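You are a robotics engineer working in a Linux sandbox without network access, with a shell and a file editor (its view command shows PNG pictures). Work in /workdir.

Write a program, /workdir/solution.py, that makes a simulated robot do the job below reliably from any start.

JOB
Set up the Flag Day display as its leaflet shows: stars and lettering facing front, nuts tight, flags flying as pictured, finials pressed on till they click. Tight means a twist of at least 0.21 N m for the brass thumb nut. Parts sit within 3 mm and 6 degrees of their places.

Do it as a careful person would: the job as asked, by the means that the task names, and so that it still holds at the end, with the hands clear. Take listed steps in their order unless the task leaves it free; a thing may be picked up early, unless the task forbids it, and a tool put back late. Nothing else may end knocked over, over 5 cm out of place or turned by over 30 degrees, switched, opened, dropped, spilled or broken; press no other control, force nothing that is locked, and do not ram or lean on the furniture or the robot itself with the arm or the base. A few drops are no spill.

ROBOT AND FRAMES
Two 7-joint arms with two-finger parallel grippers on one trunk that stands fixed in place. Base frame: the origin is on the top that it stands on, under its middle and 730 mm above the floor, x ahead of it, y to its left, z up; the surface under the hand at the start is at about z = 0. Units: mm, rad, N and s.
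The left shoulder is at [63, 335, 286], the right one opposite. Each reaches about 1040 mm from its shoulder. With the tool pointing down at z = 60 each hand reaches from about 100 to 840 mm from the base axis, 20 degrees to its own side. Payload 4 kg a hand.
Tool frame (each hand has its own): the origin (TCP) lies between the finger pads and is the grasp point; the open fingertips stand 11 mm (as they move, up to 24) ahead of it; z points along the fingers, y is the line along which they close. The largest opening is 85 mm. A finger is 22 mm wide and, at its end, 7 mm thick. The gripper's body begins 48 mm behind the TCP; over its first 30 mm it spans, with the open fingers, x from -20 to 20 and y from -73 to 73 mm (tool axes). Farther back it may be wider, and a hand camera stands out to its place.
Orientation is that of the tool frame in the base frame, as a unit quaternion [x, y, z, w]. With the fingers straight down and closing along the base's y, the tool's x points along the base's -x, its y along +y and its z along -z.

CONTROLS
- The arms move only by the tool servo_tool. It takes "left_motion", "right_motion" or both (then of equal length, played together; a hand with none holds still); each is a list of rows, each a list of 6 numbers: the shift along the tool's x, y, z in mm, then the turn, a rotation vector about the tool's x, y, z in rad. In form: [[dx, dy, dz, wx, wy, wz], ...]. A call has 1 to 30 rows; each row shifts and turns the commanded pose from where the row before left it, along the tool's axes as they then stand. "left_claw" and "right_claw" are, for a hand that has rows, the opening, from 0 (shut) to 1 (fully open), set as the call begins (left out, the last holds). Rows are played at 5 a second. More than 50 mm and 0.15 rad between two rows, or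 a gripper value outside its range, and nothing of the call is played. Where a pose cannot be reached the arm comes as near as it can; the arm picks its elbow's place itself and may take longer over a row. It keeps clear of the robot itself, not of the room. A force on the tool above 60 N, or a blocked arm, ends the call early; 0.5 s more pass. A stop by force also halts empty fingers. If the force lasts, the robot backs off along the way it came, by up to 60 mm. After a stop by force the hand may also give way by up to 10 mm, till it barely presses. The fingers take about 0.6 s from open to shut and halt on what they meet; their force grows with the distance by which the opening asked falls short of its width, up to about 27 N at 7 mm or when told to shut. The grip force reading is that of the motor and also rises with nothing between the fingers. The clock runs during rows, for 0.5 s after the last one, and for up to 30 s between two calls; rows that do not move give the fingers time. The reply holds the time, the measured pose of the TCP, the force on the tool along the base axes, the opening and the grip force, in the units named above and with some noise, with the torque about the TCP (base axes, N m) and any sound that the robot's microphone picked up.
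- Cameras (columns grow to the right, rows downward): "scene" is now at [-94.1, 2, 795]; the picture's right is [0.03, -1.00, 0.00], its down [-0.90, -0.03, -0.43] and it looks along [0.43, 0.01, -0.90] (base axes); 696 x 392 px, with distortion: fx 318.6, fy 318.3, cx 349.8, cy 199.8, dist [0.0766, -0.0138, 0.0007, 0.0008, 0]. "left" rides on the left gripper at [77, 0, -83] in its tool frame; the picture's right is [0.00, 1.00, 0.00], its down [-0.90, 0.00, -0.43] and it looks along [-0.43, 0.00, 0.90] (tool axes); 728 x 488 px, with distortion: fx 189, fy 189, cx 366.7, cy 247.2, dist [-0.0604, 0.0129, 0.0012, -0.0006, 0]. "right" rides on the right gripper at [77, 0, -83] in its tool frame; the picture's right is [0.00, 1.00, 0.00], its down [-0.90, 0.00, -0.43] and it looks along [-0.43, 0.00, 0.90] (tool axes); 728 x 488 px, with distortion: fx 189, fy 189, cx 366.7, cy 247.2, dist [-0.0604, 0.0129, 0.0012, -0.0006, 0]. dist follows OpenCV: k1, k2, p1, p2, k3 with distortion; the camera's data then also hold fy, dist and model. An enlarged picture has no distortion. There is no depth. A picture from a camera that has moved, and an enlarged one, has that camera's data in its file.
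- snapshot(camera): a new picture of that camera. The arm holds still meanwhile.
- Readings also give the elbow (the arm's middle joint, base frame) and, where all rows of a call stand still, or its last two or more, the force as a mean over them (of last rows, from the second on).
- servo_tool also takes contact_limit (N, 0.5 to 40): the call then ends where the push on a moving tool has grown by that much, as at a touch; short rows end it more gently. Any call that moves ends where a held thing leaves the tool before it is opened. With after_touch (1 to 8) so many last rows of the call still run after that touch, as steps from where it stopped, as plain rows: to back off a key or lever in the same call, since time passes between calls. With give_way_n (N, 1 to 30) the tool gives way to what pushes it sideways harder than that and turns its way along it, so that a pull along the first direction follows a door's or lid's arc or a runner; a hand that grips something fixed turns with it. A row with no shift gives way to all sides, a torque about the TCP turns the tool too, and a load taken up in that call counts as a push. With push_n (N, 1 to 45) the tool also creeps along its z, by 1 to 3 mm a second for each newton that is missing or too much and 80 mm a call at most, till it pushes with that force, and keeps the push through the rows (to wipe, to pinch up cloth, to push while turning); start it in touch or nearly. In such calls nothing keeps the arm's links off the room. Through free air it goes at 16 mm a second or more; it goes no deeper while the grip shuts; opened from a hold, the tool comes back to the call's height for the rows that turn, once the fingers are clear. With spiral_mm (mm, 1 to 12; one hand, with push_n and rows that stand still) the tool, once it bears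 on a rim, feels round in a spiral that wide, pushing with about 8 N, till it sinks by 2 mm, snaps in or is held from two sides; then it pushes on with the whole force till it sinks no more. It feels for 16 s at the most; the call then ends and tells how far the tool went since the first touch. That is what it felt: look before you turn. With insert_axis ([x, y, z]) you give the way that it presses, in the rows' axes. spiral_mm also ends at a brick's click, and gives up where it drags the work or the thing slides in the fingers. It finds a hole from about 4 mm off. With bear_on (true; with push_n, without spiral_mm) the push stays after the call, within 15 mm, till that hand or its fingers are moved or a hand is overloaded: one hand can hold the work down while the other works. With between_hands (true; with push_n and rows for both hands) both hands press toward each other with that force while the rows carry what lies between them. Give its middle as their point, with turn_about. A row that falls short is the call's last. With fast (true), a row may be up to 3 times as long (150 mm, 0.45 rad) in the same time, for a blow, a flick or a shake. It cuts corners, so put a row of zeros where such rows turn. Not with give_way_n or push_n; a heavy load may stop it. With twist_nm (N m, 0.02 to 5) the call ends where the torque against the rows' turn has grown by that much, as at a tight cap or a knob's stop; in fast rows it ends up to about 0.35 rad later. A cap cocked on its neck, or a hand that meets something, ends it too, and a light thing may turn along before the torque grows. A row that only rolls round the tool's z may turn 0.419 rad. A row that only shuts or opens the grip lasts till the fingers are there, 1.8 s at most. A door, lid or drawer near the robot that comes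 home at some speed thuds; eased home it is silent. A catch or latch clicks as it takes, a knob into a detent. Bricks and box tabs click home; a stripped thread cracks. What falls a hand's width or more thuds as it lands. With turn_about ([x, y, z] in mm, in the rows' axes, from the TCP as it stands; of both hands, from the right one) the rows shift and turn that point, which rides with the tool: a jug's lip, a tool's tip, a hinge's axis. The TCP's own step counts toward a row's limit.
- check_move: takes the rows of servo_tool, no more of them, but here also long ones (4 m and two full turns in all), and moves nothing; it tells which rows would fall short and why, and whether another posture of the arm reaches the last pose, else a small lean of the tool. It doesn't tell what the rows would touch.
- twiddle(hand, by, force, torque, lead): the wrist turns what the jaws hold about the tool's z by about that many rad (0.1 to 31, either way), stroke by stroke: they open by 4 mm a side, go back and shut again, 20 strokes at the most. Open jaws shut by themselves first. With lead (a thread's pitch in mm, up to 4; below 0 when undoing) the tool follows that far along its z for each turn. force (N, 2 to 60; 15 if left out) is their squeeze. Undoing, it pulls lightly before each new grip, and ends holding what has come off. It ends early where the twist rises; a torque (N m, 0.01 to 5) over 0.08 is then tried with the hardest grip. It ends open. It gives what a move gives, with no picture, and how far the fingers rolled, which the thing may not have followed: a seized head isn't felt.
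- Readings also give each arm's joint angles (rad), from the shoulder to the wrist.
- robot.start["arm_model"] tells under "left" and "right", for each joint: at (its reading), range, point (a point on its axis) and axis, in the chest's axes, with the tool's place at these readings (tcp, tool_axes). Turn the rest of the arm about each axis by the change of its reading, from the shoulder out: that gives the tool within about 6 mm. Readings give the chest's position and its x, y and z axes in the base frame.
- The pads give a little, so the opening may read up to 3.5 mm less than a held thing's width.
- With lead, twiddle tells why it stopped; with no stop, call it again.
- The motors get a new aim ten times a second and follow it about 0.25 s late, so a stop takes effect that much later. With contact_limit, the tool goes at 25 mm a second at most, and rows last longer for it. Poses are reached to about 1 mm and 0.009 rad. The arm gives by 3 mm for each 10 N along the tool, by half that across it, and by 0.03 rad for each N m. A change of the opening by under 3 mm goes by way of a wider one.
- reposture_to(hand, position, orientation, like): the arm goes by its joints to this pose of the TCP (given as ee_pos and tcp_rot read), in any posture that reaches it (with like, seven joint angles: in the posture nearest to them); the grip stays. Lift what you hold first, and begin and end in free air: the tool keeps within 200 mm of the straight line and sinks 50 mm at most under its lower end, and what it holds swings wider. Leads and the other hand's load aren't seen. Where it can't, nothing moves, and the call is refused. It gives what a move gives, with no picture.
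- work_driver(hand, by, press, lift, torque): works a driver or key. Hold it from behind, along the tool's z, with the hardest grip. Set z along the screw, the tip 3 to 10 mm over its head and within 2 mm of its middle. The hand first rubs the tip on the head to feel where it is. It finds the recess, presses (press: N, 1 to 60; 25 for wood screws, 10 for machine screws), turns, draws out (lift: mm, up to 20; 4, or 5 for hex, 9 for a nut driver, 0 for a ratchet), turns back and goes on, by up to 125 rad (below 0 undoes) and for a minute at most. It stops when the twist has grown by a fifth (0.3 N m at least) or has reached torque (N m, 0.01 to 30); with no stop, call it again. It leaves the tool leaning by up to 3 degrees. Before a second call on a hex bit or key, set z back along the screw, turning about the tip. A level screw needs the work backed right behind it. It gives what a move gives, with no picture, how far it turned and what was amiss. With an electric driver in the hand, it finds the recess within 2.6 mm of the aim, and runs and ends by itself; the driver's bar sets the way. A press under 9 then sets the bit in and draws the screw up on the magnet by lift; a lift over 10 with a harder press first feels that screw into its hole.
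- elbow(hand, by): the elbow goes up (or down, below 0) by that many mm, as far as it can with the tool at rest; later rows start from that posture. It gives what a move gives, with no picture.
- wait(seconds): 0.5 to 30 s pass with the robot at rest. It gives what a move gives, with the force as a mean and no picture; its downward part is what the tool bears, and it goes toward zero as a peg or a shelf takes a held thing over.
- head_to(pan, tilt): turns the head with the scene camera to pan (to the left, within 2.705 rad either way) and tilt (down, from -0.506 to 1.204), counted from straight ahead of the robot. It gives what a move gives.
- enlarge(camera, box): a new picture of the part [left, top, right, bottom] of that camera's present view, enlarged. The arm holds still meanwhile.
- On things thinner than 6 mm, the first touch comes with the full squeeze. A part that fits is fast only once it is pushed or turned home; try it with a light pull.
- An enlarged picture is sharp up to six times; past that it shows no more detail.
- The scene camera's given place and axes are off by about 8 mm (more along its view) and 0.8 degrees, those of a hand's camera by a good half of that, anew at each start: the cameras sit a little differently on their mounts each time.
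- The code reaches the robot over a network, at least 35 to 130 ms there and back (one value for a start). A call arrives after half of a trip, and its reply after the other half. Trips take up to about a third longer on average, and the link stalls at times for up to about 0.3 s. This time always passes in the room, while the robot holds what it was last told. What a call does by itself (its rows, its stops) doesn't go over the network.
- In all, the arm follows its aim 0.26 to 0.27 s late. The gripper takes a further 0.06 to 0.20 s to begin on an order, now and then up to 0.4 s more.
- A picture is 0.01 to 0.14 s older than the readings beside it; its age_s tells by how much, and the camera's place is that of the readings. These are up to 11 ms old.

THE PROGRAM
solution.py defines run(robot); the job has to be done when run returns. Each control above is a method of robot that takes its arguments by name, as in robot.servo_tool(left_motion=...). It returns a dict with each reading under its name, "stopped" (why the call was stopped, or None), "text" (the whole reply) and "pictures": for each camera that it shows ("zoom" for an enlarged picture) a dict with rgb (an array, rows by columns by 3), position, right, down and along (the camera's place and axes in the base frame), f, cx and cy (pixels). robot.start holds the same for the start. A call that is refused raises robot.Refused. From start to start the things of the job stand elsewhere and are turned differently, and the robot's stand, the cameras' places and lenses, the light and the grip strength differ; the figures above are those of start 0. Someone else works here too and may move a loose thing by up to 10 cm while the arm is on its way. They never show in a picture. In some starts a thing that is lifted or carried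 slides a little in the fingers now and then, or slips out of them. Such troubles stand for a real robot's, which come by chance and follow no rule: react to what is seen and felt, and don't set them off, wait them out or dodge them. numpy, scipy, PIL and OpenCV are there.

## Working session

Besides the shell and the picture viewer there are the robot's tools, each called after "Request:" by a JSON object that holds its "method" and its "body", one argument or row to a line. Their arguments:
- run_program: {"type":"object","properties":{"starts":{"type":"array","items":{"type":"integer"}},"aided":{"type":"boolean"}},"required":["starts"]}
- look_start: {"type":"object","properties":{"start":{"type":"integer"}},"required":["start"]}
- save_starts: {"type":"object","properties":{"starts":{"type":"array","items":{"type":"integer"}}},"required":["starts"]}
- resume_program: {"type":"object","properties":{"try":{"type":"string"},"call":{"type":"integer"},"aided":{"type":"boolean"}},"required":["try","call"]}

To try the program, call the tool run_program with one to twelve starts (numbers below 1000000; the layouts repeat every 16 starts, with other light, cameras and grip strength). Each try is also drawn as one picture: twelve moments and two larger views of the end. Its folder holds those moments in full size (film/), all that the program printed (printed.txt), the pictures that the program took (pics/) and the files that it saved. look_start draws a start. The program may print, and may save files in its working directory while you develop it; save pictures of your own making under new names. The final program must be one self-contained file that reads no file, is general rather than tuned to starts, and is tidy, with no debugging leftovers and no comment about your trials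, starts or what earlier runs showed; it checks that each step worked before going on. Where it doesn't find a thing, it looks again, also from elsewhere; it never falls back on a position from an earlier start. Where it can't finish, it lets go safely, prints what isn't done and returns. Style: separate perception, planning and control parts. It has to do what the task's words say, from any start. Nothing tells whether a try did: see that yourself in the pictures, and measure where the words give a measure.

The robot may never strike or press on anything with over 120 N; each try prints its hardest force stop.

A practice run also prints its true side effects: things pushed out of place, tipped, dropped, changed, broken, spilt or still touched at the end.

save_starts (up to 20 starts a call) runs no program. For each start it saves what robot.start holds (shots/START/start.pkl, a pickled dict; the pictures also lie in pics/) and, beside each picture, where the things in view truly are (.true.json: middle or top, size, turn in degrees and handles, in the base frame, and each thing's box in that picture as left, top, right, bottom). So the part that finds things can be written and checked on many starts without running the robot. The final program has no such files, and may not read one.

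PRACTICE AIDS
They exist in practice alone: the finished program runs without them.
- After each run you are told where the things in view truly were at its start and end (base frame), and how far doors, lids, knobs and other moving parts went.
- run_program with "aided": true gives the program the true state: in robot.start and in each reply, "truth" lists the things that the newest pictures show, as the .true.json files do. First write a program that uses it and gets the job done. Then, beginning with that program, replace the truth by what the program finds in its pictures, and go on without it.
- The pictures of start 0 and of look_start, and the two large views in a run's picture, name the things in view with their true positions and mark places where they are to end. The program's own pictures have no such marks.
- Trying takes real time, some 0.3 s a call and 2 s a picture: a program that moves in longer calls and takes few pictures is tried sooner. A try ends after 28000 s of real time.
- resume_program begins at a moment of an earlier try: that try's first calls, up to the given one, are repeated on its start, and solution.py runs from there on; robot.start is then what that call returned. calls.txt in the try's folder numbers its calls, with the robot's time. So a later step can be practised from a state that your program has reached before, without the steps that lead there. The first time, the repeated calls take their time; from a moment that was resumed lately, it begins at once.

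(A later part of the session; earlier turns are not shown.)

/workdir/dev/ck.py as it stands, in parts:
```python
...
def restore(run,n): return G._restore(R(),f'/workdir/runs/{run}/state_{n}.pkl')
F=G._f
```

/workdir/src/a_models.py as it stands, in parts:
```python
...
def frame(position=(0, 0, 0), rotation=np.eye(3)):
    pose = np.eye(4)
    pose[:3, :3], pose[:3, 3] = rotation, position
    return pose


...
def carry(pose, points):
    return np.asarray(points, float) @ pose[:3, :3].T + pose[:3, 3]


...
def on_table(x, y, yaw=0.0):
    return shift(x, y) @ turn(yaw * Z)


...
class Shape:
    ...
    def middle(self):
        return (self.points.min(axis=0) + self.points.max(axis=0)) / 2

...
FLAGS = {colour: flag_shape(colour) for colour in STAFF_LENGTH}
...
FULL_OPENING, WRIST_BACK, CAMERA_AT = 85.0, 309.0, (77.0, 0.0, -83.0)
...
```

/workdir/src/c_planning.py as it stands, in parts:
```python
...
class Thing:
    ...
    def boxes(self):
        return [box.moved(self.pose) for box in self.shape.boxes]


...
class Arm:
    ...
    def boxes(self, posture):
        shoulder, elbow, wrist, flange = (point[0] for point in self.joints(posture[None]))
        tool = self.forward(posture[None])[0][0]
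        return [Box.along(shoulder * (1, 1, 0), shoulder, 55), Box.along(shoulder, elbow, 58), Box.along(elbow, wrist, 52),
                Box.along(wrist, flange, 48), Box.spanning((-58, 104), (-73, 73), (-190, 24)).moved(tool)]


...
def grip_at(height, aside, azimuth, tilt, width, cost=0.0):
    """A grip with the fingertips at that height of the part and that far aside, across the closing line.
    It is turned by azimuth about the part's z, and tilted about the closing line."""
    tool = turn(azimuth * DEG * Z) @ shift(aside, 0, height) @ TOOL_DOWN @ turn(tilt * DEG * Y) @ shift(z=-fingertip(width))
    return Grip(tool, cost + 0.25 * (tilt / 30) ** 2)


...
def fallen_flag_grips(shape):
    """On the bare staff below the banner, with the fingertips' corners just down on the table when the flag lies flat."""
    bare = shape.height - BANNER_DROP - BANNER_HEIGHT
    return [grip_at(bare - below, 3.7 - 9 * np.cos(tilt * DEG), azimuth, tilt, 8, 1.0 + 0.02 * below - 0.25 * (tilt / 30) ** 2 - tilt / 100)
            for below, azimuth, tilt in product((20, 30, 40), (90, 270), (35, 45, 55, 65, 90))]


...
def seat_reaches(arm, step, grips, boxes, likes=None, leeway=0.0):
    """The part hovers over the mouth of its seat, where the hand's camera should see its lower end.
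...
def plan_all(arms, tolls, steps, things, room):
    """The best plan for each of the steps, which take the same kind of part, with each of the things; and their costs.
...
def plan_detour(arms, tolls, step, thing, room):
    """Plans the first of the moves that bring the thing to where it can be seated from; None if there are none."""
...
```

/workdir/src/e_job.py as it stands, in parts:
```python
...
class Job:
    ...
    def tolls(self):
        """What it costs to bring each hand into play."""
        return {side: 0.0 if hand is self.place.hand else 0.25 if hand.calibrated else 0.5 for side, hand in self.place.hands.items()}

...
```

```bash
cd /workdir; sed -n 1,335p src/c_planning.py
```

```text
# ======================================================================================
# Planning
# ======================================================================================

class Setback(Exception):
    """An attempt went wrong in a way that another attempt may mend."""


class Refusal(Setback):
    """The robot refused a call, and did not move."""


class BadGrip(Setback):
    """The part cannot be seated unless it is set down and taken anew."""


class DeadEnd(Exception):
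    """The job cannot be finished."""


@dataclass(eq=False)
class Thing:
    shape: Shape
    pose: np.ndarray
    certainty: float = 0.0      # the score of the best picture of it
    outline: Shape = None       # what shows of it, if that is less than its shape
    face_known: bool = True     # whether it is known which side is its front

    def way_out(self):
        """The shift that frees it: along its own z if it stands in or on something, else off the table."""
        return 40 * self.pose[:3, 2] if upright(self.pose) and self.pose[2, 3] > 2 else 14 * Z

    def middle(self):
        return carry(self.pose, self.shape.middle)

    def overlaps(self, other):
        """Whether the two are one thing, seen twice."""
        return self is other or self.shape.colour == other.shape.colour and np.linalg.norm(self.middle() - other.middle()) < 13

    def boxes(self):
        return [box.moved(self.pose) for box in self.shape.boxes]


def boxes_of(things):
    return [box for thing in things for box in thing.boxes()]


class Arm:
    """One arm's kinematics. Postures come in arrays, one row of seven joint angles each."""
    LOWEST = np.array([-2.8, -1.2, -2.8, 0.3, -2.6, 0.2, -2.9])
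    HIGHEST = np.array([2.8, 2.0, 2.8, 2.47, 2.6, 1.98, 2.9])
    SWIVELS = (0.0, -0.6, 0.6, -1.2, 1.2)

    def __init__(self, side, model, chest):
        self.side, self.zero = side, np.array(model["at"])
        self.points = carry(chest, model["point"])
        self.axes = unit(np.array(model["axis"]) @ chest[:3, :3].T)
        self.tool = chest @ from_axes(model["tcp"], model["tool_axes"])
        self.spin = np.sign(self.axes[0, 2])
        # Out of the other arm's way: the left arm turns aside, the right one, which has the wall beside it, stands up.
        self.parked = np.array([0.7 * self.spin, -0.25, 0, 1.5, 0, 1.89, 0] if side == "left" else [0, -0.45, 0, 0.75, 0, 1.3, 0])

    def forward(self, postures):
        """The tool's poses, and the points and directions of the joints' axes."""
        motion = np.tile(np.eye(4), (len(postures), 1, 1))
        points, axes = [], []
        for point, axis, angle in zip(self.points, self.axes, (postures - self.zero).T):
            points.append(motion[:, :3, :3] @ point + motion[:, :3, 3])
            axes.append(motion[:, :3, :3] @ axis)
            step = np.tile(np.eye(4), (len(postures), 1, 1))
            step[:, :3, :3] = Rotation.from_rotvec(angle[:, None] * axis).as_matrix()
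            step[:, :3, 3] = point - step[:, :3, :3] @ point
            motion = motion @ step
        return motion @ self.tool, np.stack(points, axis=1), np.stack(axes, axis=1)

    def solve(self, tools, swivel):
        """Postures that reach the poses with the third joint at swivel, and their strain (infinite if out of reach)."""
        wrists = tools[:, :3, 3] - WRIST_BACK * tools[:, :3, 2] - self.points[1]
        postures = np.tile([0.0, 0.4, 0.0, 1.6, 0.0, 1.1, 0.0], (len(tools), 1))
        postures[:, 0], postures[:, 2] = self.spin * np.arctan2(wrists[:, 1], wrists[:, 0]), swivel
        free, open_ = [0, 1, 3, 4, 5], np.arange(len(tools))
        for _ in range(18):
            now, points, axes = self.forward(postures[open_])
            goal, pointing = tools[open_], now[:, None, :3, 2]
            miss = np.c_[(goal[:, :3, 3] - now[:, :3, 3]) / 300, goal[:, :3, 2] - now[:, :3, 2]]
            slopes = np.concatenate([np.cross(axes, now[:, None, :3, 3] - points) / 300, np.cross(axes, pointing)], axis=2)[:, free]
            step = np.linalg.solve(slopes @ slopes.transpose(0, 2, 1) + 2e-3 * np.eye(5), slopes @ miss[:, :, None])[:, :, 0]
            postures[np.ix_(open_, free)] += step / np.maximum(1, np.abs(step).max(axis=1, keepdims=True) / 0.5)
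            open_ = open_[np.abs(miss).max(axis=1) > 3e-3]
            if not len(open_):
                break
        now, _, axes = self.forward(postures)
        x_now, x_goal = now[:, :3, 0], tools[:, :3, 0]
        postures[:, 6] = np.arctan2((np.cross(x_now, x_goal) * axes[:, 6]).sum(axis=1), (x_now * x_goal).sum(axis=1))
        slack = np.minimum(postures - self.LOWEST, self.HIGHEST - postures)
        strain = 0.4 * (np.clip(1 - slack / 0.3, 0, 1) ** 2).sum(axis=1) + 0.15 * np.abs(swivel)
        strain[(slack < 0).any(axis=1)] = np.inf
        strain[open_] = np.inf
        return postures, strain

    def joints(self, postures):
        """Shoulder, elbow, wrist and flange."""
        tools, points, _ = self.forward(postures)
        return points[:, 1], points[:, 3], points[:, 5], tools[:, :3, 3] - 175 * tools[:, :3, 2]

    def link_balls(self, postures):
        shoulder, elbow, wrist, flange = self.joints(postures)
        links = ((shoulder, elbow, 7), (elbow, wrist, 6), (wrist, flange, 3))
        centres = [start + share * (end - start) for start, end, count in links for share in np.arange(1, count + 1) / count]
        return np.stack(centres[2:], axis=1), np.array([50] * 4 + [62] + [46] * 5 + [54] + [42] * 3, float)

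    def boxes(self, posture):
        shoulder, elbow, wrist, flange = (point[0] for point in self.joints(posture[None]))
        tool = self.forward(posture[None])[0][0]
        return [Box.along(shoulder * (1, 1, 0), shoulder, 55), Box.along(shoulder, elbow, 58), Box.along(elbow, wrist, 52),
                Box.along(wrist, flange, 48), Box.spanning((-58, 104), (-73, 73), (-190, 24)).moved(tool)]


def crowding(centres, radii, margins, boxes):
    """For each row of balls, how far they intrude on their margins around the boxes; infinite where they would touch."""
    cost, middles = np.zeros(len(centres)), centres.mean(axis=1)
    nearby = (np.linalg.norm(centres - middles[:, None], axis=2) + radii + margins).max(axis=1)
    for box in boxes:
        rows = np.flatnonzero((box.gaps(middles) < nearby) & np.isfinite(cost))
        gaps = box.gaps(centres[rows]) - radii
        cost[rows] += np.where(gaps.min(axis=1) < 0.3, np.inf, np.maximum(1 - (gaps / margins).min(axis=1), 0) ** 2)
    return cost


def hand_crowding(tools, bulk, boxes, extra=0.0):
    """The crowding of balls that ride with the tool: those near the fingertips need the least margin."""
    margins = np.clip(4 + 0.1 * (20 - bulk[:, 2]), 4, 30) + extra
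    return crowding(carry_each(tools, bulk[:, :3]), bulk[:, 3], margins, boxes)


def arm_crowding(arm, postures, boxes):
    centres, radii = arm.link_balls(postures)
    return crowding(centres, radii, np.full(len(radii), 45.0), boxes)


def rate(arm, strokes, bulk, boxes):
    """The cost of each stroke (a few tool poses that are passed in one posture), and the posture for its last pose."""
    count, length = strokes.shape[:2]
    cost = hand_crowding(strokes.reshape(-1, 4, 4), bulk, boxes).reshape(count, length).max(axis=1)
    best, chosen = np.full(count, np.inf), np.zeros((count, 7))
    for swivel in Arm.SWIVELS:
        rows = np.flatnonzero(np.isfinite(cost) & (best > 0.15 * abs(swivel) + 0.05))
        if len(rows):
            postures, strain = arm.solve(strokes[rows].reshape(-1, 4, 4), swivel)
            valid = np.isfinite(strain)
            strain[valid] += arm_crowding(arm, postures[valid], boxes)
            strain, postures = strain.reshape(-1, length).max(axis=1), postures.reshape(-1, length, 7)
            strain[np.ptp(postures, axis=1).max(axis=1) > 1.5] = np.inf
            better = strain < best[rows]
            best[rows[better]], chosen[rows[better]] = strain[better], postures[better, -1]
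    return cost + best, chosen


# ---- Grips ----

@dataclass(eq=False)
class Grip:
    tool: np.ndarray        # the tool's pose in the part's frame
    cost: float


def grip_at(height, aside, azimuth, tilt, width, cost=0.0):
    """A grip with the fingertips at that height of the part and that far aside, across the closing line.
    It is turned by azimuth about the part's z, and tilted about the closing line."""
    tool = turn(azimuth * DEG * Z) @ shift(aside, 0, height) @ TOOL_DOWN @ turn(tilt * DEG * Y) @ shift(z=-fingertip(width))
    return Grip(tool, cost + 0.25 * (tilt / 30) ** 2)


def corner_drop(tilt):
    """How far below the middle of a tilted fingertip its corner lies."""
    return 9.0 * abs(np.sin(tilt * DEG))


def plinth_grips():
    return [grip_at(2 + corner_drop(tilt), x, azimuth, tilt, 58, (x / 80) ** 2)
            for x, azimuth, tilt in product((-75, -60, -40, -20, 0, 20, 40, 60, 75), (0, 180), (-30, -15, 0, 15, 30))]


def arch_grips():
    return [grip_at(z, x, azimuth, tilt, 54, (x / 50) ** 2 + (z - 22) / 60)
            for x, z, azimuth, tilt in product((-25, 0, 25), (22, 36), (0, 180), (-40, -25, -12, 0, 12, 25, 40))]


def nut_grips():
    return [grip_at(3, 0, 0, 0, 28)]


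def plaque_grips():
    return [grip_at(z, x, azimuth, tilt, 6, (x / 60) ** 2 + (z - 22) / 40)
            for x, z, azimuth, tilt in product((-38, -30, 30, 38), (26, 30, 34), (0, 180), range(-40, 41, 10))]


def flag_grips(shape):
    """At the top of the staff: with the fingers on both sides of the banner, or turned above it. The camera must see the
    staff's lower end: so the banner never points at it, and no tilt makes it look along the staff."""
    top, tilts = STAFF_LENGTH[shape.colour], range(-22, 45, 11)
    astride = [grip_at(top - depth, 0, 0, tilt, 8, 0.02 * (24 - depth)) for depth, tilt in product((24, 17, 11), tilts)]
    azimuths = [angle for angle in range(0, 360, 30 if shape.colour == "red" else 90) if angle % 180]
    above = [grip_at(top - 13 + corner_drop(tilt), aside, azimuth, tilt, 8, 0.15 + 0.02 * abs(aside) + 0.1 * bool(azimuth % 90))
             for aside, azimuth, tilt in product((-4, 0, 4), azimuths, tilts) if aside * np.tan(tilt * DEG) < 2]
    return astride + above


def fallen_flag_grips(shape):
    """On the bare staff below the banner, with the fingertips' corners just down on the table when the flag lies flat."""
    bare = shape.height - BANNER_DROP - BANNER_HEIGHT
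    return [grip_at(bare - below, 3.7 - 9 * np.cos(tilt * DEG), azimuth, tilt, 8, 1.0 + 0.02 * below - 0.25 * (tilt / 30) ** 2 - tilt / 100)
            for below, azimuth, tilt in product((20, 30, 40), (90, 270), (35, 45, 55, 65, 90))]


def finial_grips():
    """A tilt above zero would bring the camera over the finial, which then hides the staff from it."""
    return [grip_at(z + corner_drop(tilt), x, 0, tilt, 16, 0.03 * abs(x) + 0.03 * (z - 3))
            for x, z, tilt in product((-6, -3, 0, 3, 6), (3, 9), (-45, -30, -15, 0))]


def turning_grips(width, spots):
    """Grips from all around, for turning a part over. spots are poses in it, with y the closing line, that the pads should cover."""
    return [Grip(spot @ turn(tilt * DEG * Y) @ shift(aside, 0, depth - fingertip(width)), 0.3 * (5 - min(depth, 11 - abs(aside))) + 0.01 * abs(aside))
            for spot, tilt, depth, aside in product(spots, range(0, 360, 45), (1.5, 3, 5), range(-9, 10, 3))]


TURNING = {NUT: (28, [shift(z=8.6)]), FINIAL: (16, [shift(z=19)]),
           PLAQUE: (PLAQUE_HEIGHT, [shift(x, 0, PLAQUE_HEIGHT / 2) @ turn(sense * 90 * DEG * X) for x, sense in product((-20, 20), (-1, 1))])}


def likes_of(shape, pose):
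    """The poses in which a thing of that shape looks and works the same."""
    count = {FINIAL: 24, NUT: 12, PLINTH: 2}.get(shape, 1)
    angles = np.linspace(0, 2 * np.pi, count, endpoint=False)
    return np.array([pose @ turn(angle * Z) for angle in angles])


@dataclass(eq=False)
class Reach:
    """A way to get at a part: its pose (one of its likes) and the posture in which the hand hovers over it."""
    part: np.ndarray
    hover: np.ndarray
    posture: np.ndarray
    cost: float


def best_reaches(arm, grips, parts, way, sight, bulk, boxes):
    """For each grip the best of the part's poses. way(tool) is the shift from there to where the hand hovers, and
    sight holds points that its camera should then see."""
    tools = [part @ grip for grip in grips for part in parts]
    strokes = np.array([[frame(share * way(tool)) @ tool for share in (0.0, 0.3, 1.0)] for tool in tools])
    cost, postures = rate(arm, strokes, bulk, boxes)
    eyes = carry_each(strokes[:, -1], np.array([CAMERA_AT]))[:, 0]
    cost += 0.03 * np.abs(postures[:, 6]) + 0.6 * np.any([box.hides(point, eyes) for box, point in product(boxes, sight)], axis=0)
    rows = np.arange(len(grips)) * len(parts) + cost.reshape(len(grips), -1).argmin(axis=1)
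    return [Reach(parts[row % len(parts)], strokes[row, -1], postures[row], cost[row]) for row in rows]


def best_viewpoint(arm, target, span, bulk, boxes, azimuth=None, across=None, side=None, asides=(0.0,)):
    """A pose, with its posture and cost, from which the hand's camera sees the target from about that far.
    azimuth is the preferred turn of the hand; across is the normal of a plane that is not to be seen edge-on;
    side is the direction from which it is best seen at a slant;
    asides tells how far to the side of the picture the target may be, in spans."""
    options = list(product(np.arange(12) * 30 * DEG, (0, -20 * DEG, 20 * DEG, -40 * DEG, 40 * DEG), (1.0, 0.8), asides))
    tools = np.array([frame(target) @ turn(yaw * Z) @ TOOL_DOWN @ turn(tilt * Y) @ shift(-55, aside * share * span, 83 - share * span)
                      for yaw, tilt, share, aside in options])
    yaw, tilt, share, _ = np.transpose(options)
    eyes = carry_each(tools, np.array([CAMERA_AT]))[:, 0]
    rows = np.arange(len(tools)) if across is None else np.flatnonzero(np.abs(unit(eyes - target) @ across) > 0.55)
    cost, postures = rate(arm, tools[rows, None], bulk + (0, 0, 0, 12), boxes)
    cost += (tilt ** 2 + 1 - share)[rows] + (0.1 * np.abs(postures[:, 6]) if azimuth is None else 1 - np.cos(yaw[rows] - azimuth))
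    if across is not None:
        cost += 0.3 * (eyes[rows, 0] > target[0])
    if side is not None:
        cost += 4 * np.abs(unit(eyes[rows] - target) @ side - 0.6)
    best = cost.argmin()
    return tools[rows[best]], postures[best], cost[best]


# ---- Routes ----

def near_upper_arm(arm, postures, tools, bulk):
    """Infinite for the postures in which something that rides with the tool comes near the arm's own upper link."""
    shoulder, elbow = (point[:, None] for point in arm.joints(postures)[:2])
    centres, link = carry_each(tools, bulk[:, :3]) - shoulder, elbow - shoulder
    shares = np.clip((centres * link).sum(axis=2) / (link * link).sum(axis=2), 0, 1)
    gaps = np.linalg.norm(centres - shares[..., None] * link, axis=2) - bulk[:, 3]
    return np.where(gaps.min(axis=1) < 75, np.inf, 0.0)


def swing_costs(arm, starts, ends, bulk, boxes, samples=32):
    """The cost of going by the joints from each start posture to its end posture."""
    postures = np.linspace(starts, ends, samples, axis=1).reshape(-1, 7)
    tools = arm.forward(postures)[0]
    cost = 2 * hand_crowding(tools, bulk + (0, 0, 0, 5), boxes, extra=22.0) + arm_crowding(arm, postures, boxes)
    cost += near_upper_arm(arm, postures, tools, bulk)
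    cost, places = cost.reshape(-1, samples), tools[:, :3, 3].reshape(-1, samples, 3)
    lean = np.arccos(np.clip(-tools[:, 2, 2], -1, 1)).reshape(-1, samples)
    line = np.linspace(places[:, 0], places[:, -1], samples, axis=1)
    astray = (places[:, :, 2].min(axis=1) < line[:, :, 2].min(axis=1) - 40) | (np.linalg.norm(places - line, axis=2).max(axis=1) > 170)
    return np.where(astray, np.inf, cost.max(axis=1) + cost.mean(axis=1) + 0.5 * np.maximum(lean - 0.8, 0).max(axis=1))


def exits(arm, tool, posture, bulk, boxes):
    """Postures out in the open that straight moves from the tool's pose lead to, and the cost of each move."""
    slants = [unit(np.array([np.cos(a), np.sin(a), 0.5])) for a in np.arange(8) * 45 * DEG]
    ways, lengths = np.array([Z, -tool[:3, 2]] + slants), np.arange(0, 301, 10.0)
    tools = np.array([frame(length * way) @ tool for way in ways for length in lengths])
    postures, strain = arm.solve(tools, posture[2])
    cost = hand_crowding(tools, bulk, boxes) + arm_crowding(arm, postures, boxes)
    cost[~np.isfinite(strain) | (np.abs(postures - posture).max(axis=1) > 1.5)] = np.inf
    cost, postures = cost.reshape(len(ways), -1), postures.reshape(len(ways), -1, 7)
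    cost[:, 0], postures[:, 0] = 0.0, posture
    cost = np.maximum.accumulate(cost, axis=1) + lengths / 1000
    stops = [0, 3, 6, 10, 14, 19, 24, 30]
    others, toll = postures[1:, stops[1:]].reshape(-1, 7), cost[1:, stops[1:]].ravel() + 0.15
    best = np.argsort(toll + swing_costs(arm, others, others, bulk, boxes, samples=1))[:3]
    postures, cost = np.vstack([postures[0, stops], others[best]]), np.append(cost[0, stops], toll[best])
    return postures[np.isfinite(cost)], cost[np.isfinite(cost)]


def plan_route(arm, start, start_posture, goal, goal_posture, bulk, boxes):
    """Straight out, across by the joints (if that is better, by way of a further posture) and straight in.
    Returns the postures between these legs."""
    def table(starts, ends):
        pairs = np.array(list(product(starts, ends)))
        return swing_costs(arm, pairs[:, 0], pairs[:, 1], bulk, boxes).reshape(len(starts), len(ends))

    outs, out_cost = exits(arm, start, start_posture, bulk, boxes)
    ins, in_cost = exits(arm, goal, goal_posture, bulk, boxes)
    direct = out_cost[:, None] + table(outs, ins) + in_cost
    i, j = np.unravel_index(direct.argmin(), direct.shape)
```

View /tmp/a.png

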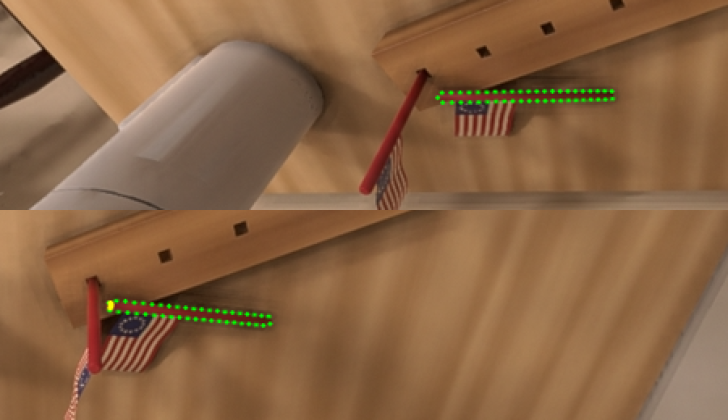

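```bash
cd /workdir/dev; cat ck.py; cat tail.py; cat x4.py; cat x6.py
```

```text
from off import *
import os
_cwd=os.getcwd(); os.makedirs('/tmp/ck',exist_ok=True); os.chdir('/tmp/ck')
exec(compile(open('/workdir/dev/tail.py').read(),'tail','exec'),G.__dict__); os.chdir(_cwd)
G.trace=lambda *a,**k: None
G.checkpoint=G.trace
class R: start={}; Refused=Exception
def restore(run,n): return G._restore(R(),f'/workdir/runs/{run}/state_{n}.pkl')
F=G._f


# ---------------- development only ----------------
import warnings as _w; _w.filterwarnings('ignore', message='Gimbal')
import os as _os, pickle as _pickle, time as _time, traceback as _tb, sys as _sys
_LOG = open('log.txt', 'w', buffering=1); _N = [0, 0]; _T0 = _time.time()
def _f(a):
    if isinstance(a, Fit): return 'fit[sup %.2f/%.2f n %d v %s mr %s sd %s]' % (a.support, a.weakest, a.count, np.round(a.values[:3], 2), np.round(a.values[3:6] * 1e3, 1), np.round(a.spread[:3], 2))
    if isinstance(a, np.ndarray) and a.shape == (4, 4): return '<%.2f %.2f %.2f | %.2f %.2f %.2f>' % (*a[:3, 3], *(Rotation.from_matrix(a[:3, :3]).as_euler('xyz') / DEG))
    if isinstance(a, np.ndarray): return str(np.round(a, 2).tolist())
    if isinstance(a, (float, np.floating)): return '%.2f' % a
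    return str(a)
def trace(*a, show=None):
    tag = ''
    if show:
        v, shape, pose = show; im = v.rgb.copy()
        pts, n, h = visible_edges(shape, inverse(v.pose) @ pose, v)
        for u, hh in zip(v.project(carry(pose, pts)), h): cv2.circle(im, (int(u[0] * 16), int(u[1] * 16)), 12, (255, 255, 0) if hh else (0, 255, 0), -1, cv2.LINE_AA, 4)
        _N[1] += 1; tag = ' @o%03d' % _N[1]; cv2.imwrite('o%03d.jpg' % _N[1], im[:, :, ::-1], [1, 90])
    _LOG.write('* ' + ' '.join(_f(x) for x in a) + tag + '\n')
def true_state(job, step):
    t = job.link.readings.get('truth'); key = step.shape.name.split()[0]
    if t:
        for x in (t['things'] if isinstance(t, dict) else t):
            if key in x['name'] and ('flag' in x['name']) == ('flag' in step.shape.name or key == 'plaque') and np.linalg.norm(np.array(x['centre']) - step.goal()[:3, 3]) < 140: _LOG.write('  truth %s\n' % {k: v for k, v in x.items() if k != 'box'})
_SHAPES = {s.name: s for s in [FOOT, PLINTH, ARCH, NUT, FINIAL, LEAFLET, PLAQUE, *FLAGS.values()]}
_SHAPES['in holder'] = PLAQUE_IN_HOLDER; _JOB = []
_init = Job.__init__
def _init2(self, robot): _init(self, robot); _JOB[:] = [self]
Job.__init__ = _init2
def _name(s): return s and next(k for k, v in _SHAPES.items() if v is s)
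def _state(job):
    P = job.place; steps = [job.foot] + [s for st in job.stages for s in st]; T = P.room.things()
    ix = lambda t: T.index(t) if t in T else None
    return dict(things=[(t.shape.name, t.pose, t.certainty, _name(t.outline)) for t in T], steps={s.name: ix(s.thing) for s in steps},
                room={k: [ix(t) for t in getattr(P.room, k)] for k in ('leaflets', 'loose', 'mounted')},
                stands={'rack' if b is RACK else 'holder': p for b, p in P.room.stands.items()}, searches=P.searches, limit=P.room.right_limit, hand=P.hand.side, wood=P.head.camera.wood,
                hands={s: (h.stated_mount, h.mount, h.calibrated, h.camera.wood, h.load and h.load.name, h.in_hand, h.aim) for s, h in P.hands.items()},
                readings={k: v for k, v in P.link.readings.items() if k != 'pictures'}, start=P.link.robot.first, last=job.last_spot,
                source=job.handling and job.handling.source and job.handling.source.pose)
def checkpoint(place, step=None, **extra):
    _pickle.dump((_state(_JOB[0]), step and step.name, extra), open('state_%d.pkl' % _N[0], 'wb')); _LOG.write('# checkpoint %d\n' % _N[0])
def _restore(robot, path):
    S, stepname, extra = _pickle.load(open(path, 'rb')); now = robot.start; robot.start = robot.first = S['start']
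    job = Job(robot); P = job.place; P.link.readings.update(S['readings']); P.link.readings.update({k: v for k, v in now.items() if k != 'pictures'})
    T = [Thing(_SHAPES[t[0]], t[1], t[2], _SHAPES.get(t[3]) if len(t) > 3 else None) for t in S['things']]; P.room.foot = T[0]
    for k, v in S['room'].items(): setattr(P.room, k, [T[i] for i in v])
    steps = {s.name: s for s in [job.foot] + [s for st in job.stages for s in st]}
    for n, i in S['steps'].items(): steps[n].thing = None if i is None else T[i]
    if isinstance(S['stands'], dict): P.room.stands = {RACK if k == 'rack' else HOLDER: p for k, p in S['stands'].items()}; P.searches = S['searches']
    else: P.room.stands = {k: p @ inverse(k.pose) for p, h in S['stands'][2:] for k in (RACK, HOLDER) if np.allclose(h, k.half)}
    P.room.right_limit = S['limit']; P.hand = P.hands[S['hand']]; P.head.camera.wood = S['wood']; job.last_spot = S.get('last')
    for s, (sm, m, c, w, l, ih, aim) in S['hands'].items():
        h = P.hands[s]; h.aim = aim; h.stated_mount, h.mount, h.calibrated, h.camera.wood, h.load, h.in_hand = sm, m, c, w, l and _SHAPES[l], ih
    if stepname:
        H = job.handling = Handling(P, steps[stepname]); H.like = extra.get('like'); H.way_out = H.goal()[:3, 2]
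        if S.get('source') is not None: H.source = Thing(H.shape, S['source'])
    return job
def _short(l):
    for a, b in (('np.float64', ''), (" hand): the force on the tool changed by as much as was asked; the commanded pose now lies on the row's line, as far along as the tool got", ') TOUCH'), ('stopped=stopped in ', ''), ("'camera': ", ''), ("'contact_limit'", 'lim'), ("'right_claw'", 'claw'), ("'left_claw'", 'claw'), (', ', ' '), ('[0.0 0.0 0.0]', '0')): l = l.replace(a, b)
    return l
class _Spy:
    def __init__(s, r): s.r, s.start, s.first, s.Refused = r, r.start, r.start, r.Refused
    def __getattr__(s, name):
        def call(**k):
            side = k.get('hand') or ('left' if 'left_motion' in k else 'right'); rows = k.get(side + '_motion')
            a = {x: (round(y, 2) if isinstance(y, float) else y) for x, y in k.items() if 'motion' not in x and x not in ('position', 'orientation', 'like', 'hand')}
            try: r = getattr(s.r, name)(**k)
            except s.Refused as e: _LOG.write('REFUSED %s %s from %s to %s at %s %s\n' % (name, side, _f(_JOB[0].place.hands[side].posture), _f(np.array(k.get('like', 0))), _f(np.array(k.get('position', 0))), e)); raise
            _N[0] += 1; line = '%d %s %s' % (_N[0], name[:5], a or '')
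            if rows: line += ' %dr%s' % (len(rows), _f(np.sum(rows, axis=0)[:3]))
            if side + '_ee_pos' in r and name not in ('head_to',):
                line += ' %s t%.0f p%s F%s w%s g%.0f' % (side[0], r['clock'], r[side + '_ee_pos'], r[side + '_force'], r[side + '_gripper_width'], r[side + '_grasp_force'])
                if 'like' in k: line += ' dq%.2f' % np.abs(np.array(k['like']) - r[side + '_joint angles']).max()
                known = tuple(x + ':' for x in r)
                line += ' ' + ' | '.join(l for l in r['text'].split('\n') if l.strip() and not l.startswith(known))
                line += ''.join(' %s=%s' % (x, r[x]) for x in r if r[x] is not None and 'joints allow' not in x and not x.startswith('stopped in') and x not in ('text', 'pictures', 'clock', 'truth') and not x.startswith(('left_', 'right_', 'chest', 'head ')))
            _LOG.write(_short(line) + '\n'); return r
        return call
_look = Hand.look
def _keep(self, *a, **k):
    v = _look(self, *a, **k)
    _pickle.dump(dict(png=cv2.imencode('.png', v.rgb)[1], pose=v.pose, f=v.f, centre=v.centre, wood=v.wood, tool=v.tool, opening=self.opening, in_hand=self.in_hand,
                      screens=[(type(b).__name__, b.pose, b.half) for b in v.screens]), open('v%d.pkl' % _N[0], 'wb')); return v
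Hand.look = _keep
_fetch = Handling.fetch; DROP = {}
def _fetch_and_drop(self, plan):
    _fetch(self, plan)
    if 'truth' in self.place.link.robot.first and self.step.name in DROP:
        up, tip = DROP.pop(self.step.name); h = self.hand; trace('TEST DROP', up, tip)
        h.glide(shift(z=up) @ h.aim @ turn(tip * Y)); h.play([STILL] * 2, self.step.width + 6); h.squeeze()
    if 'truth' in self.place.link.robot.first and self.step.name in SHIFT:
        dx, dy, a = SHIFT.pop(self.step.name); trace('TEST SHIFT', self.room.foot.pose); self.room.move_foot(shift(dx, dy) @ self.room.foot.pose @ turn(a * Z))
SHIFT = {}; DROPS = {}
Handling.fetch = _fetch_and_drop
_run = run
def run(robot):
    spy = _Spy(robot)
    t = robot.start.get('truth')
    for x in ((t['things'] if isinstance(t, dict) else t) if t else []):
        for k, v in DROPS.items():
            if 'foot' in x['name'] and np.linalg.norm(np.array(x['centre'][:2]) - k) < 4: DROP.update(v)
    try:
        if RESUME:
            _N[0] = int(RESUME.split('_')[-1][:-4]); experiment(_restore(spy, RESUME))
        else: _run(spy)
    except Exception: _LOG.write(_tb.format_exc()); print(_tb.format_exc()[-600:])
    _LOG.write('END real %.0f s\n' % (_time.time() - _T0))
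def experiment(job):
    if job.handling: H = job.handling; H.measure_grip(); H.insert(); H.let_go(); H.inspect(); job.handling = None
    job.do_all()
RESUME = None
def _run(robot):
    job = Job(robot); job.persist(job.place.survey); job.foot.thing = job.place.room.foot
    rng = np.random.default_rng(int(abs(job.foot.thing.pose[1, 3]) // 5) + SEED)
    def one(steps, drop=True):
        for s in steps:
            if drop: DROP[s.name] = (rng.uniform(0, 50) + 30 * (s.shape in (NUT, FINIAL, ARCH)), rng.uniform(-0.15, 0.15))
        try:
            while todo := [s for s in steps if s.thing is None]: job.persist(lambda: job.do_one_of(todo))
            return True
        except (Setback, DeadEnd) as e: trace('STOPPED', e); print('FAILED', steps[0].name, e)
    S = job.stages
    if not (one(S[0], False) and one(S[1])): return
    one(S[2]); one(S[3])
    if one(S[4], False): one([s for s in S[7] if 'white' in s.name]); one(S[5], False)
SEED = 0
def experiment(job):
    steps=job.stages[3]
    while steps[0].thing is None: job.persist(lambda: job.do_one_of(steps))
```

```bash
cd /workdir/dev; cat > t84.py <<'E'
from ck import *
run='050_start143'; job=restore(run,535); P=job.place; room=P.room; shape=FLAGS['red']
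steps=[s for s in job.stages[6] if s.thing is None]
print([F(t.pose) for t in room.loose if t.shape in FLAGS.values()], F(room.foot.pose), room.right_limit)
pose=frame((370.43,-341.95,0.95),Rotation.from_euler('xyz',(69.18,23.16,-112.38),degrees=True).as_matrix())
print(pose.round(2), carry(pose,[(0,0,150),(78,0,86),(78,0,134)]).round())
grips=fallen_flag_grips(shape)
for arm,other in zip(job.arms,reversed(job.arms)):
    parked=other.boxes(other.parked)
    for s in steps:
        print(arm.side,s.name,np.round([r.cost for r in seat_reaches(arm,s,[g.tool for g in grips],room.boxes()+parked)],1))
rng=np.random.default_rng(0)
for k in range(12):
    p=on_table(rng.uniform(180,520),rng.uniform(-400,-100),rng.uniform(0,6.28))@shape.falls[k%2]
    th=Thing(shape,p,50); t=time.time()
    plans,c=plan_all(job.arms,job.tolls(),steps,[th],room)
    d=None
    if not np.isfinite(c).any(): d=plan_detour(job.arms,job.tolls(),steps[0],th,room)
    print(F(th.middle()),F(p[:3,2]),c.ravel().round(1),d and (F(d.step.seat),d.arm.side,round(d.cost,1)),round(time.time()-t,1))
E
timeout 500 python3 t84.py 2>&1 | tail -40
```

```text
['<220.96 -293.72 10.06 | 0.00 2.00 -69.50>'] <298.27 -32.54 -0.00 | 0.00 0.00 -88.19> -473.21364949164195
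[[  -0.35    0.19   -0.92  370.43]
 [  -0.85   -0.48    0.23 -341.95]
 [  -0.39    0.86    0.33    0.95]
 [   0.      0.      0.      1.  ]] [[ 233. -308.   50.]
 [ 264. -389.   -2.]
 [ 220. -378.   14.]]
left right red flag [inf inf inf inf inf inf inf inf inf 1.  inf inf inf inf inf inf inf inf inf 1.4 inf inf inf inf inf inf inf inf inf 2.1]
left left red flag [inf inf inf inf inf inf inf inf inf inf inf inf inf inf inf inf inf inf inf inf inf inf inf inf inf inf inf inf inf inf]
right right red flag [inf inf inf inf inf inf inf inf inf inf inf inf inf inf inf inf inf inf inf inf inf inf inf inf inf inf inf inf inf 1.5]
right left red flag [inf inf 0.5 0.1 inf inf inf inf inf inf inf inf 0.2 0.2 inf inf inf inf inf inf inf 2.  0.1 0.5 inf inf inf inf inf inf]
[377.23, -324.15, 4.0] [0.25, -0.97, 0.0] [inf inf] ('<420.00 125.00 4.00 | 90.00 0.00 180.00>', 'left', np.float64(0.9)) 4.9
[168.58, -145.55, 4.0] [0.52, 0.85, 0.0] [1.6 inf] None 0.2
[405.52, -175.77, 4.0] [-0.27, 0.96, 0.0] [inf inf] ('<420.00 125.00 4.00 | 90.00 0.00 180.00>', 'left', np.float64(1.5)) 5.0
[477.93, -155.59, 4.0] [-0.02, 1.0, 0.0] [1.6 inf] None 0.2
[474.11, -370.09, 4.0] [-0.99, 0.13, 0.0] [inf 1.8] None 0.2
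[259.06, -135.93, 4.0] [0.26, -0.97, 0.0] [inf inf] None 5.0
[262.22, -276.73, 4.0] [0.18, -0.98, 0.0] [inf inf] None 5.0
[234.33, -182.87, 4.0] [0.8, -0.6, 0.0] [1.7 inf] None 0.2
[369.24, -284.48, 4.0] [-0.02, -1.0, 0.0] [inf inf] None 4.7
[525.23, -178.15, 4.0] [0.81, -0.59, 0.0] [1.5 inf] None 0.2
[400.85, -298.33, 4.0] [0.75, -0.66, 0.0] [inf 1.6] None 0.2
[432.68, -260.99, 4.0] [-0.93, -0.37, 0.0] [inf inf] None 4.7
```

```bash
cd /workdir/dev; python3 - <<'E'
from ck import *
for t in (-44,-22,0,22,33,44,55,90):
    g=grip_at(0,0,0,t,8).tool; print(t, carry(g,CAMERA_AT).round(), g[:3,2].round(2))
E
grep -n "tilts = " ../src*/c_planning.py; grep -h "^\* plan .* flag" ../runs/053_*/log.txt | grep -v finial | sed 's/> <.*//' | awk '{print $(NF-2),$(NF-1),$NF}' | sort | uniq -c | sort -rn | head -20; sed -n 364,375p ../src/a_models.py
```

```text
-44 [-130.    0.   24.] [ 0.69  0.   -0.72]
-22 [-112.    0.   71.] [ 0.37  0.   -0.93]
0 [-77.   0. 107.] [ 0.  0. -1.]
22 [-31.   0. 128.] [-0.37  0.   -0.93]
33 [ -6.   0. 132.] [-0.54  0.   -0.84]
44 [ 19.   0. 131.] [-0.69  0.   -0.72]
55 [ 44.   0. 125.] [-0.82  0.   -0.57]
90 [107.   0.  77.] [-1.  0. -0.]
../src/c_planning.py:203:    top, tilts = STAFF_LENGTH[shape.colour], range(-22, 45, 11)
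../src_052/c_planning.py:199:    top, tilts = STAFF_LENGTH[shape.colour], range(-22, 45, 11)
     16 180.00 0.00 180.00
      7 180.00 11.00 180.00
      6 -180.00 0.00 -90.00
      5 180.00 -22.00 90.00
      4 180.00 0.00 90.00
      3 180.00 -11.00 90.00
      2 180.00 11.00 90.00
      2 180.00 -44.00 30.00
      2 180.00 -33.00 60.00
      2 180.00 -33.00 30.00
      2 -180.00 22.00 -90.00
      1 180.00 22.00 90.00
      1 180.00 22.00 150.00
      1 180.00 22.00 120.00
      1 180.00 0.00 -60.00
      1 180.00 -22.00 60.00
      1 180.00 -22.00 30.00
      1 180.00 -22.00 -30.00
      1 -180.00 11.00 -90.00
      1 -180.00 -11.00 -90.00
                      pair(17, [-42], 10, (-93, -114)), pair(25, [81], 8, [-101]), pair(27, [55], 26, [-160]),
                      balls(41, [0], [0], (-108, -140))])


def hand_boxes(opening):
    """What the hand hides from its own camera, in the tool frame."""
    tip, y = fingertip(opening), opening / 2
    boxes = [Box.spanning((-21, 21), (-45, 45), (-85, -48))]
    for side in (-1, 1):
        boxes.append(Box.spanning((-12, 12), (side * (y + 0.3), side * (y + 13)), (tip - 40, tip + 0.7)))
        boxes.append(Box.spanning((-19, 19), (side * (y + 0.3), side * (y + 40)), (-80, tip - 33)))
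    return boxes
```

```bash
cd /workdir/runs; for f in $(grep -lE "^\* plan .*red flag.* -(33|44).00 " 053_*/log.txt); do echo $f; grep -E -A60 "^\* plan (left|right) red flag.* -(33|44).00 " $f | grep -E "^\* (plan|staff|enter|in hand|home|setback)" | cut -c1-210 | head -8; done; grep -n "def grip_at" -A5 ../src_041/c_planning.py
```

```text
053_start149/log.txt
* plan right red flag left 0.83 <-6.63 -11.49 162.33 | 180.00 -33.00 60.00> <346.64 -81.04 54.26 | 0.00 44.00 -99.58>
* staff <0.00 0.00 0.00 | -0.00 0.00 -0.00> fit[sup 0.00/0.00 n 0 v [0. 0. 0.] mr [0. 0. 0.] sd [2.  0.7 0.1]] @o039
* staff <0.00 0.00 0.00 | -0.00 0.00 -0.00> fit[sup 0.00/0.00 n 0 v [0. 0. 0.] mr [0. 0. 0.] sd [2.  0.7 0.1]] @o040
* in hand <0.00 0.00 0.00 | -0.00 0.00 -0.00> fit[sup 0.00/0.00 n 0 v [0. 0. 0.] mr [0. 0. 0.] sd [2.  0.7 0.1]] @o041
* enter [0.0, 0.0] <0.25 0.19 21.76 | -0.24 -0.14 0.04>
* home <0.81 -0.11 0.41 | -0.15 -0.27 0.06>
* plan left red flag left 0.26 <0.00 0.00 161.35 | 180.00 0.00 90.00> <354.50 -34.46 54.26 | -0.00 44.00 80.42>
* staff <-0.21 -0.16 0.00 | -0.02 0.03 -0.00> fit[sup 0.99/0.98 n 135 v [ 0.1  -0.13  0.  ] mr [ 2.2  2.  -0. ] sd [0.81 0.05 0.1 ]] @o045
053_start152/log.txt
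* plan right red flag left 0.92 <-11.49 -6.63 162.33 | 180.00 -33.00 30.00> <333.71 -67.31 54.26 | 0.00 44.00 -91.74>
* staff <-0.00 0.00 0.00 | -0.00 0.00 -0.00> fit[sup 0.00/0.00 n 0 v [0. 0. 0.] mr [0. 0. 0.] sd [2.  0.7 0.1]] @o039
* staff <0.00 0.00 0.00 | 0.00 0.00 -0.00> fit[sup 0.00/0.00 n 0 v [0. 0. 0.] mr [0. 0. 0.] sd [2.  0.7 0.1]] @o040
* in hand <-0.00 0.00 0.00 | -0.00 0.00 -0.00> fit[sup 0.00/0.00 n 0 v [0. 0. 0.] mr [0. 0. 0.] sd [2.  0.7 0.1]] @o041
* enter [0.0, 0.0] <-1.02 0.14 22.15 | 0.06 0.10 0.15>
* home <-0.11 0.09 0.41 | 0.10 0.20 0.20>
* plan left red flag left 0.79 <-11.36 6.56 162.95 | 180.00 -22.00 -30.00> <335.15 -20.10 54.26 | 0.00 44.00 88.26>
* staff <-1.09 -0.09 -0.03 | 0.06 0.30 -0.12> fit[sup 0.87/0.71 n 47 v [0.15 0.37 0.  ] mr [-3.4 -0.3 -0.1] sd [0.83 0.2  0.1 ]] @o045
053_start153/log.txt
* plan right red flag left 1.24 <-14.65 -8.46 160.77 | 180.00 -44.00 30.00> <361.58 -55.27 54.26 | 0.00 44.00 -91.22>
* staff <-0.00 0.00 0.00 | -0.00 0.00 -0.00> fit[sup 0.00/0.00 n 0 v [0. 0. 0.] mr [0. 0. 0.] sd [2.  0.7 0.1]] @o043
* staff <-0.00 0.00 -0.00 | 0.00 0.00 -0.00> fit[sup 0.00/0.00 n 0 v [0. 0. 0.] mr [0. 0. 0.] sd [2.  0.7 0.1]] @o044
* in hand <-0.00 0.00 0.00 | -0.00 0.00 -0.00> fit[sup 0.00/0.00 n 0 v [0. 0. 0.] mr [0. 0. 0.] sd [2.  0.7 0.1]] @o045
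* enter [0.0, 0.0] <1.57 1.24 29.80 | 0.44 -0.27 -0.28>
* enter [-0.78, -0.62] <-1.98 -0.12 22.69 | 0.10 0.14 0.21>
* home <-0.90 -0.24 0.18 | 0.07 0.22 0.08>
* plan left red flag left 0.36 <0.00 0.00 161.35 | 180.00 0.00 90.00> <362.59 -8.05 54.26 | 0.00 44.00 88.78>
053_start156/log.txt
* plan right red flag left 0.68 <-6.63 -11.49 162.33 | 180.00 -33.00 60.00> <364.30 -56.45 54.26 | 0.00 44.00 -85.71>
* staff <0.00 0.00 0.00 | 0.00 0.00 -0.00> fit[sup 0.00/0.00 n 0 v [0. 0. 0.] mr [0. 0. 0.] sd [2.  0.7 0.1]] @o039
* staff <-0.00 -0.00 0.00 | 0.00 0.00 0.00> fit[sup 0.00/0.00 n 0 v [0. 0. 0.] mr [0. 0. 0.] sd [2.  0.7 0.1]] @o040
* in hand <0.00 0.00 0.00 | 0.00 0.00 -0.00> fit[sup 0.00/0.00 n 0 v [0. 0. 0.] mr [0. 0. 0.] sd [2.  0.7 0.1]] @o041
* enter [0.0, 0.0] <0.61 -0.20 21.49 | -0.16 -0.07 -0.00>
* home <1.06 -0.71 0.77 | -0.07 -0.10 0.13>
* plan left red flag left 0.41 <-0.00 -0.65 162.62 | 180.00 -11.00 90.00> <360.76 -9.35 54.26 | -0.00 44.00 94.29>
* staff <-0.41 1.33 -0.00 | 0.42 0.38 0.01> fit[sup 1.00/1.00 n 95 v [-0.26  0.57 -0.  ] mr [-6.7  0.1  0. ] sd [0.84 0.08 0.1 ]] @o045
053_start158/log.txt
* plan right red flag left 1.15 <-11.49 -6.63 162.33 | 180.00 -33.00 30.00> <285.38 -95.37 54.26 | 0.00 44.00 -90.48>
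* staff <-0.00 0.00 -0.00 | 0.00 0.00 0.00> fit[sup 0.00/0.00 n 0 v [0. 0. 0.] mr [0. 0. 0.] sd [2.  0.7 0.1]] @o048
* staff <-0.00 0.00 0.00 | -0.00 0.00 0.00> fit[sup 0.00/0.00 n 0 v [0. 0. 0.] mr [0. 0. 0.] sd [2.  0.7 0.1]] @o049
* in hand <-0.00 0.00 -0.00 | 0.00 0.00 0.00> fit[sup 0.00/0.00 n 0 v [0. 0. 0.] mr [0. 0. 0.] sd [2.  0.7 0.1]] @o050
* enter [0.0, 0.0] <-0.39 -0.43 21.99 | -0.04 0.09 0.09>
* home <-0.37 -0.06 0.14 | -0.04 0.09 0.09>
* plan left red flag left 0.50 <-0.00 -0.65 162.62 | 180.00 -11.00 90.00> <285.78 -48.13 54.26 | 0.00 44.00 89.52>
* staff <0.51 -1.49 0.03 | -0.42 -0.01 -0.06> fit[sup 1.00/1.00 n 93 v [ 0.41  0.48 -0.  ] mr [-5.1  4.5  0. ] sd [0.86 0.07 0.1 ]] @o054
053_start159/log.txt
* plan right red flag left 1.46 <-14.65 -8.46 160.77 | 180.00 -44.00 30.00> <295.76 -55.90 54.26 | 0.00 44.00 -88.30>
* staff <-0.00 0.00 0.00 | -0.00 0.00 -0.00> fit[sup 0.00/0.00 n 0 v [0. 0. 0.] mr [0. 0. 0.] sd [2.  0.7 0.1]] @o055
* staff <-0.00 0.00 -0.00 | -0.00 0.00 -0.00> fit[sup 0.00/0.00 n 0 v [0. 0. 0.] mr [0. 0. 0.] sd [2.  0.7 0.1]] @o056
* in hand <-0.00 0.00 0.00 | -0.00 0.00 -0.00> fit[sup 0.00/0.00 n 0 v [0. 0. 0.] mr [0. 0. 0.] sd [2.  0.7 0.1]] @o057
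* enter [0.0, 0.0] <-0.52 0.33 21.79 | -0.14 0.24 -0.08>
* home <-0.36 0.56 0.60 | -0.01 0.19 -0.06>
* plan left red flag left 0.82 <-0.00 -0.65 162.62 | 180.00 -11.00 90.00> <294.36 -8.68 54.26 | 0.00 44.00 91.70>
* staff <0.43 0.14 0.00 | -0.13 -0.15 -0.03> fit[sup 1.00/1.00 n 87 v [-0.49  0.05  0.  ] mr [-0.1  0.1 -0. ] sd [0.87 0.07 0.1 ]] @o061
165:def grip_at(height, aside, azimuth, tilt, width, cost=0.0):
166-    """A grip with the fingertips at that height of the part and that far aside, across the closing line.
167-    It is turned by azimuth about the part's z, and tilted about the closing line."""
168-    tool = turn(azimuth * DEG * Z) @ shift(aside, 0, height) @ TOOL_DOWN @ turn(tilt * DEG * Y) @ shift(z=-fingertip(width))
169-    return Grip(tool, cost + 0.25 * (tilt / 30) ** 2)
170-
```

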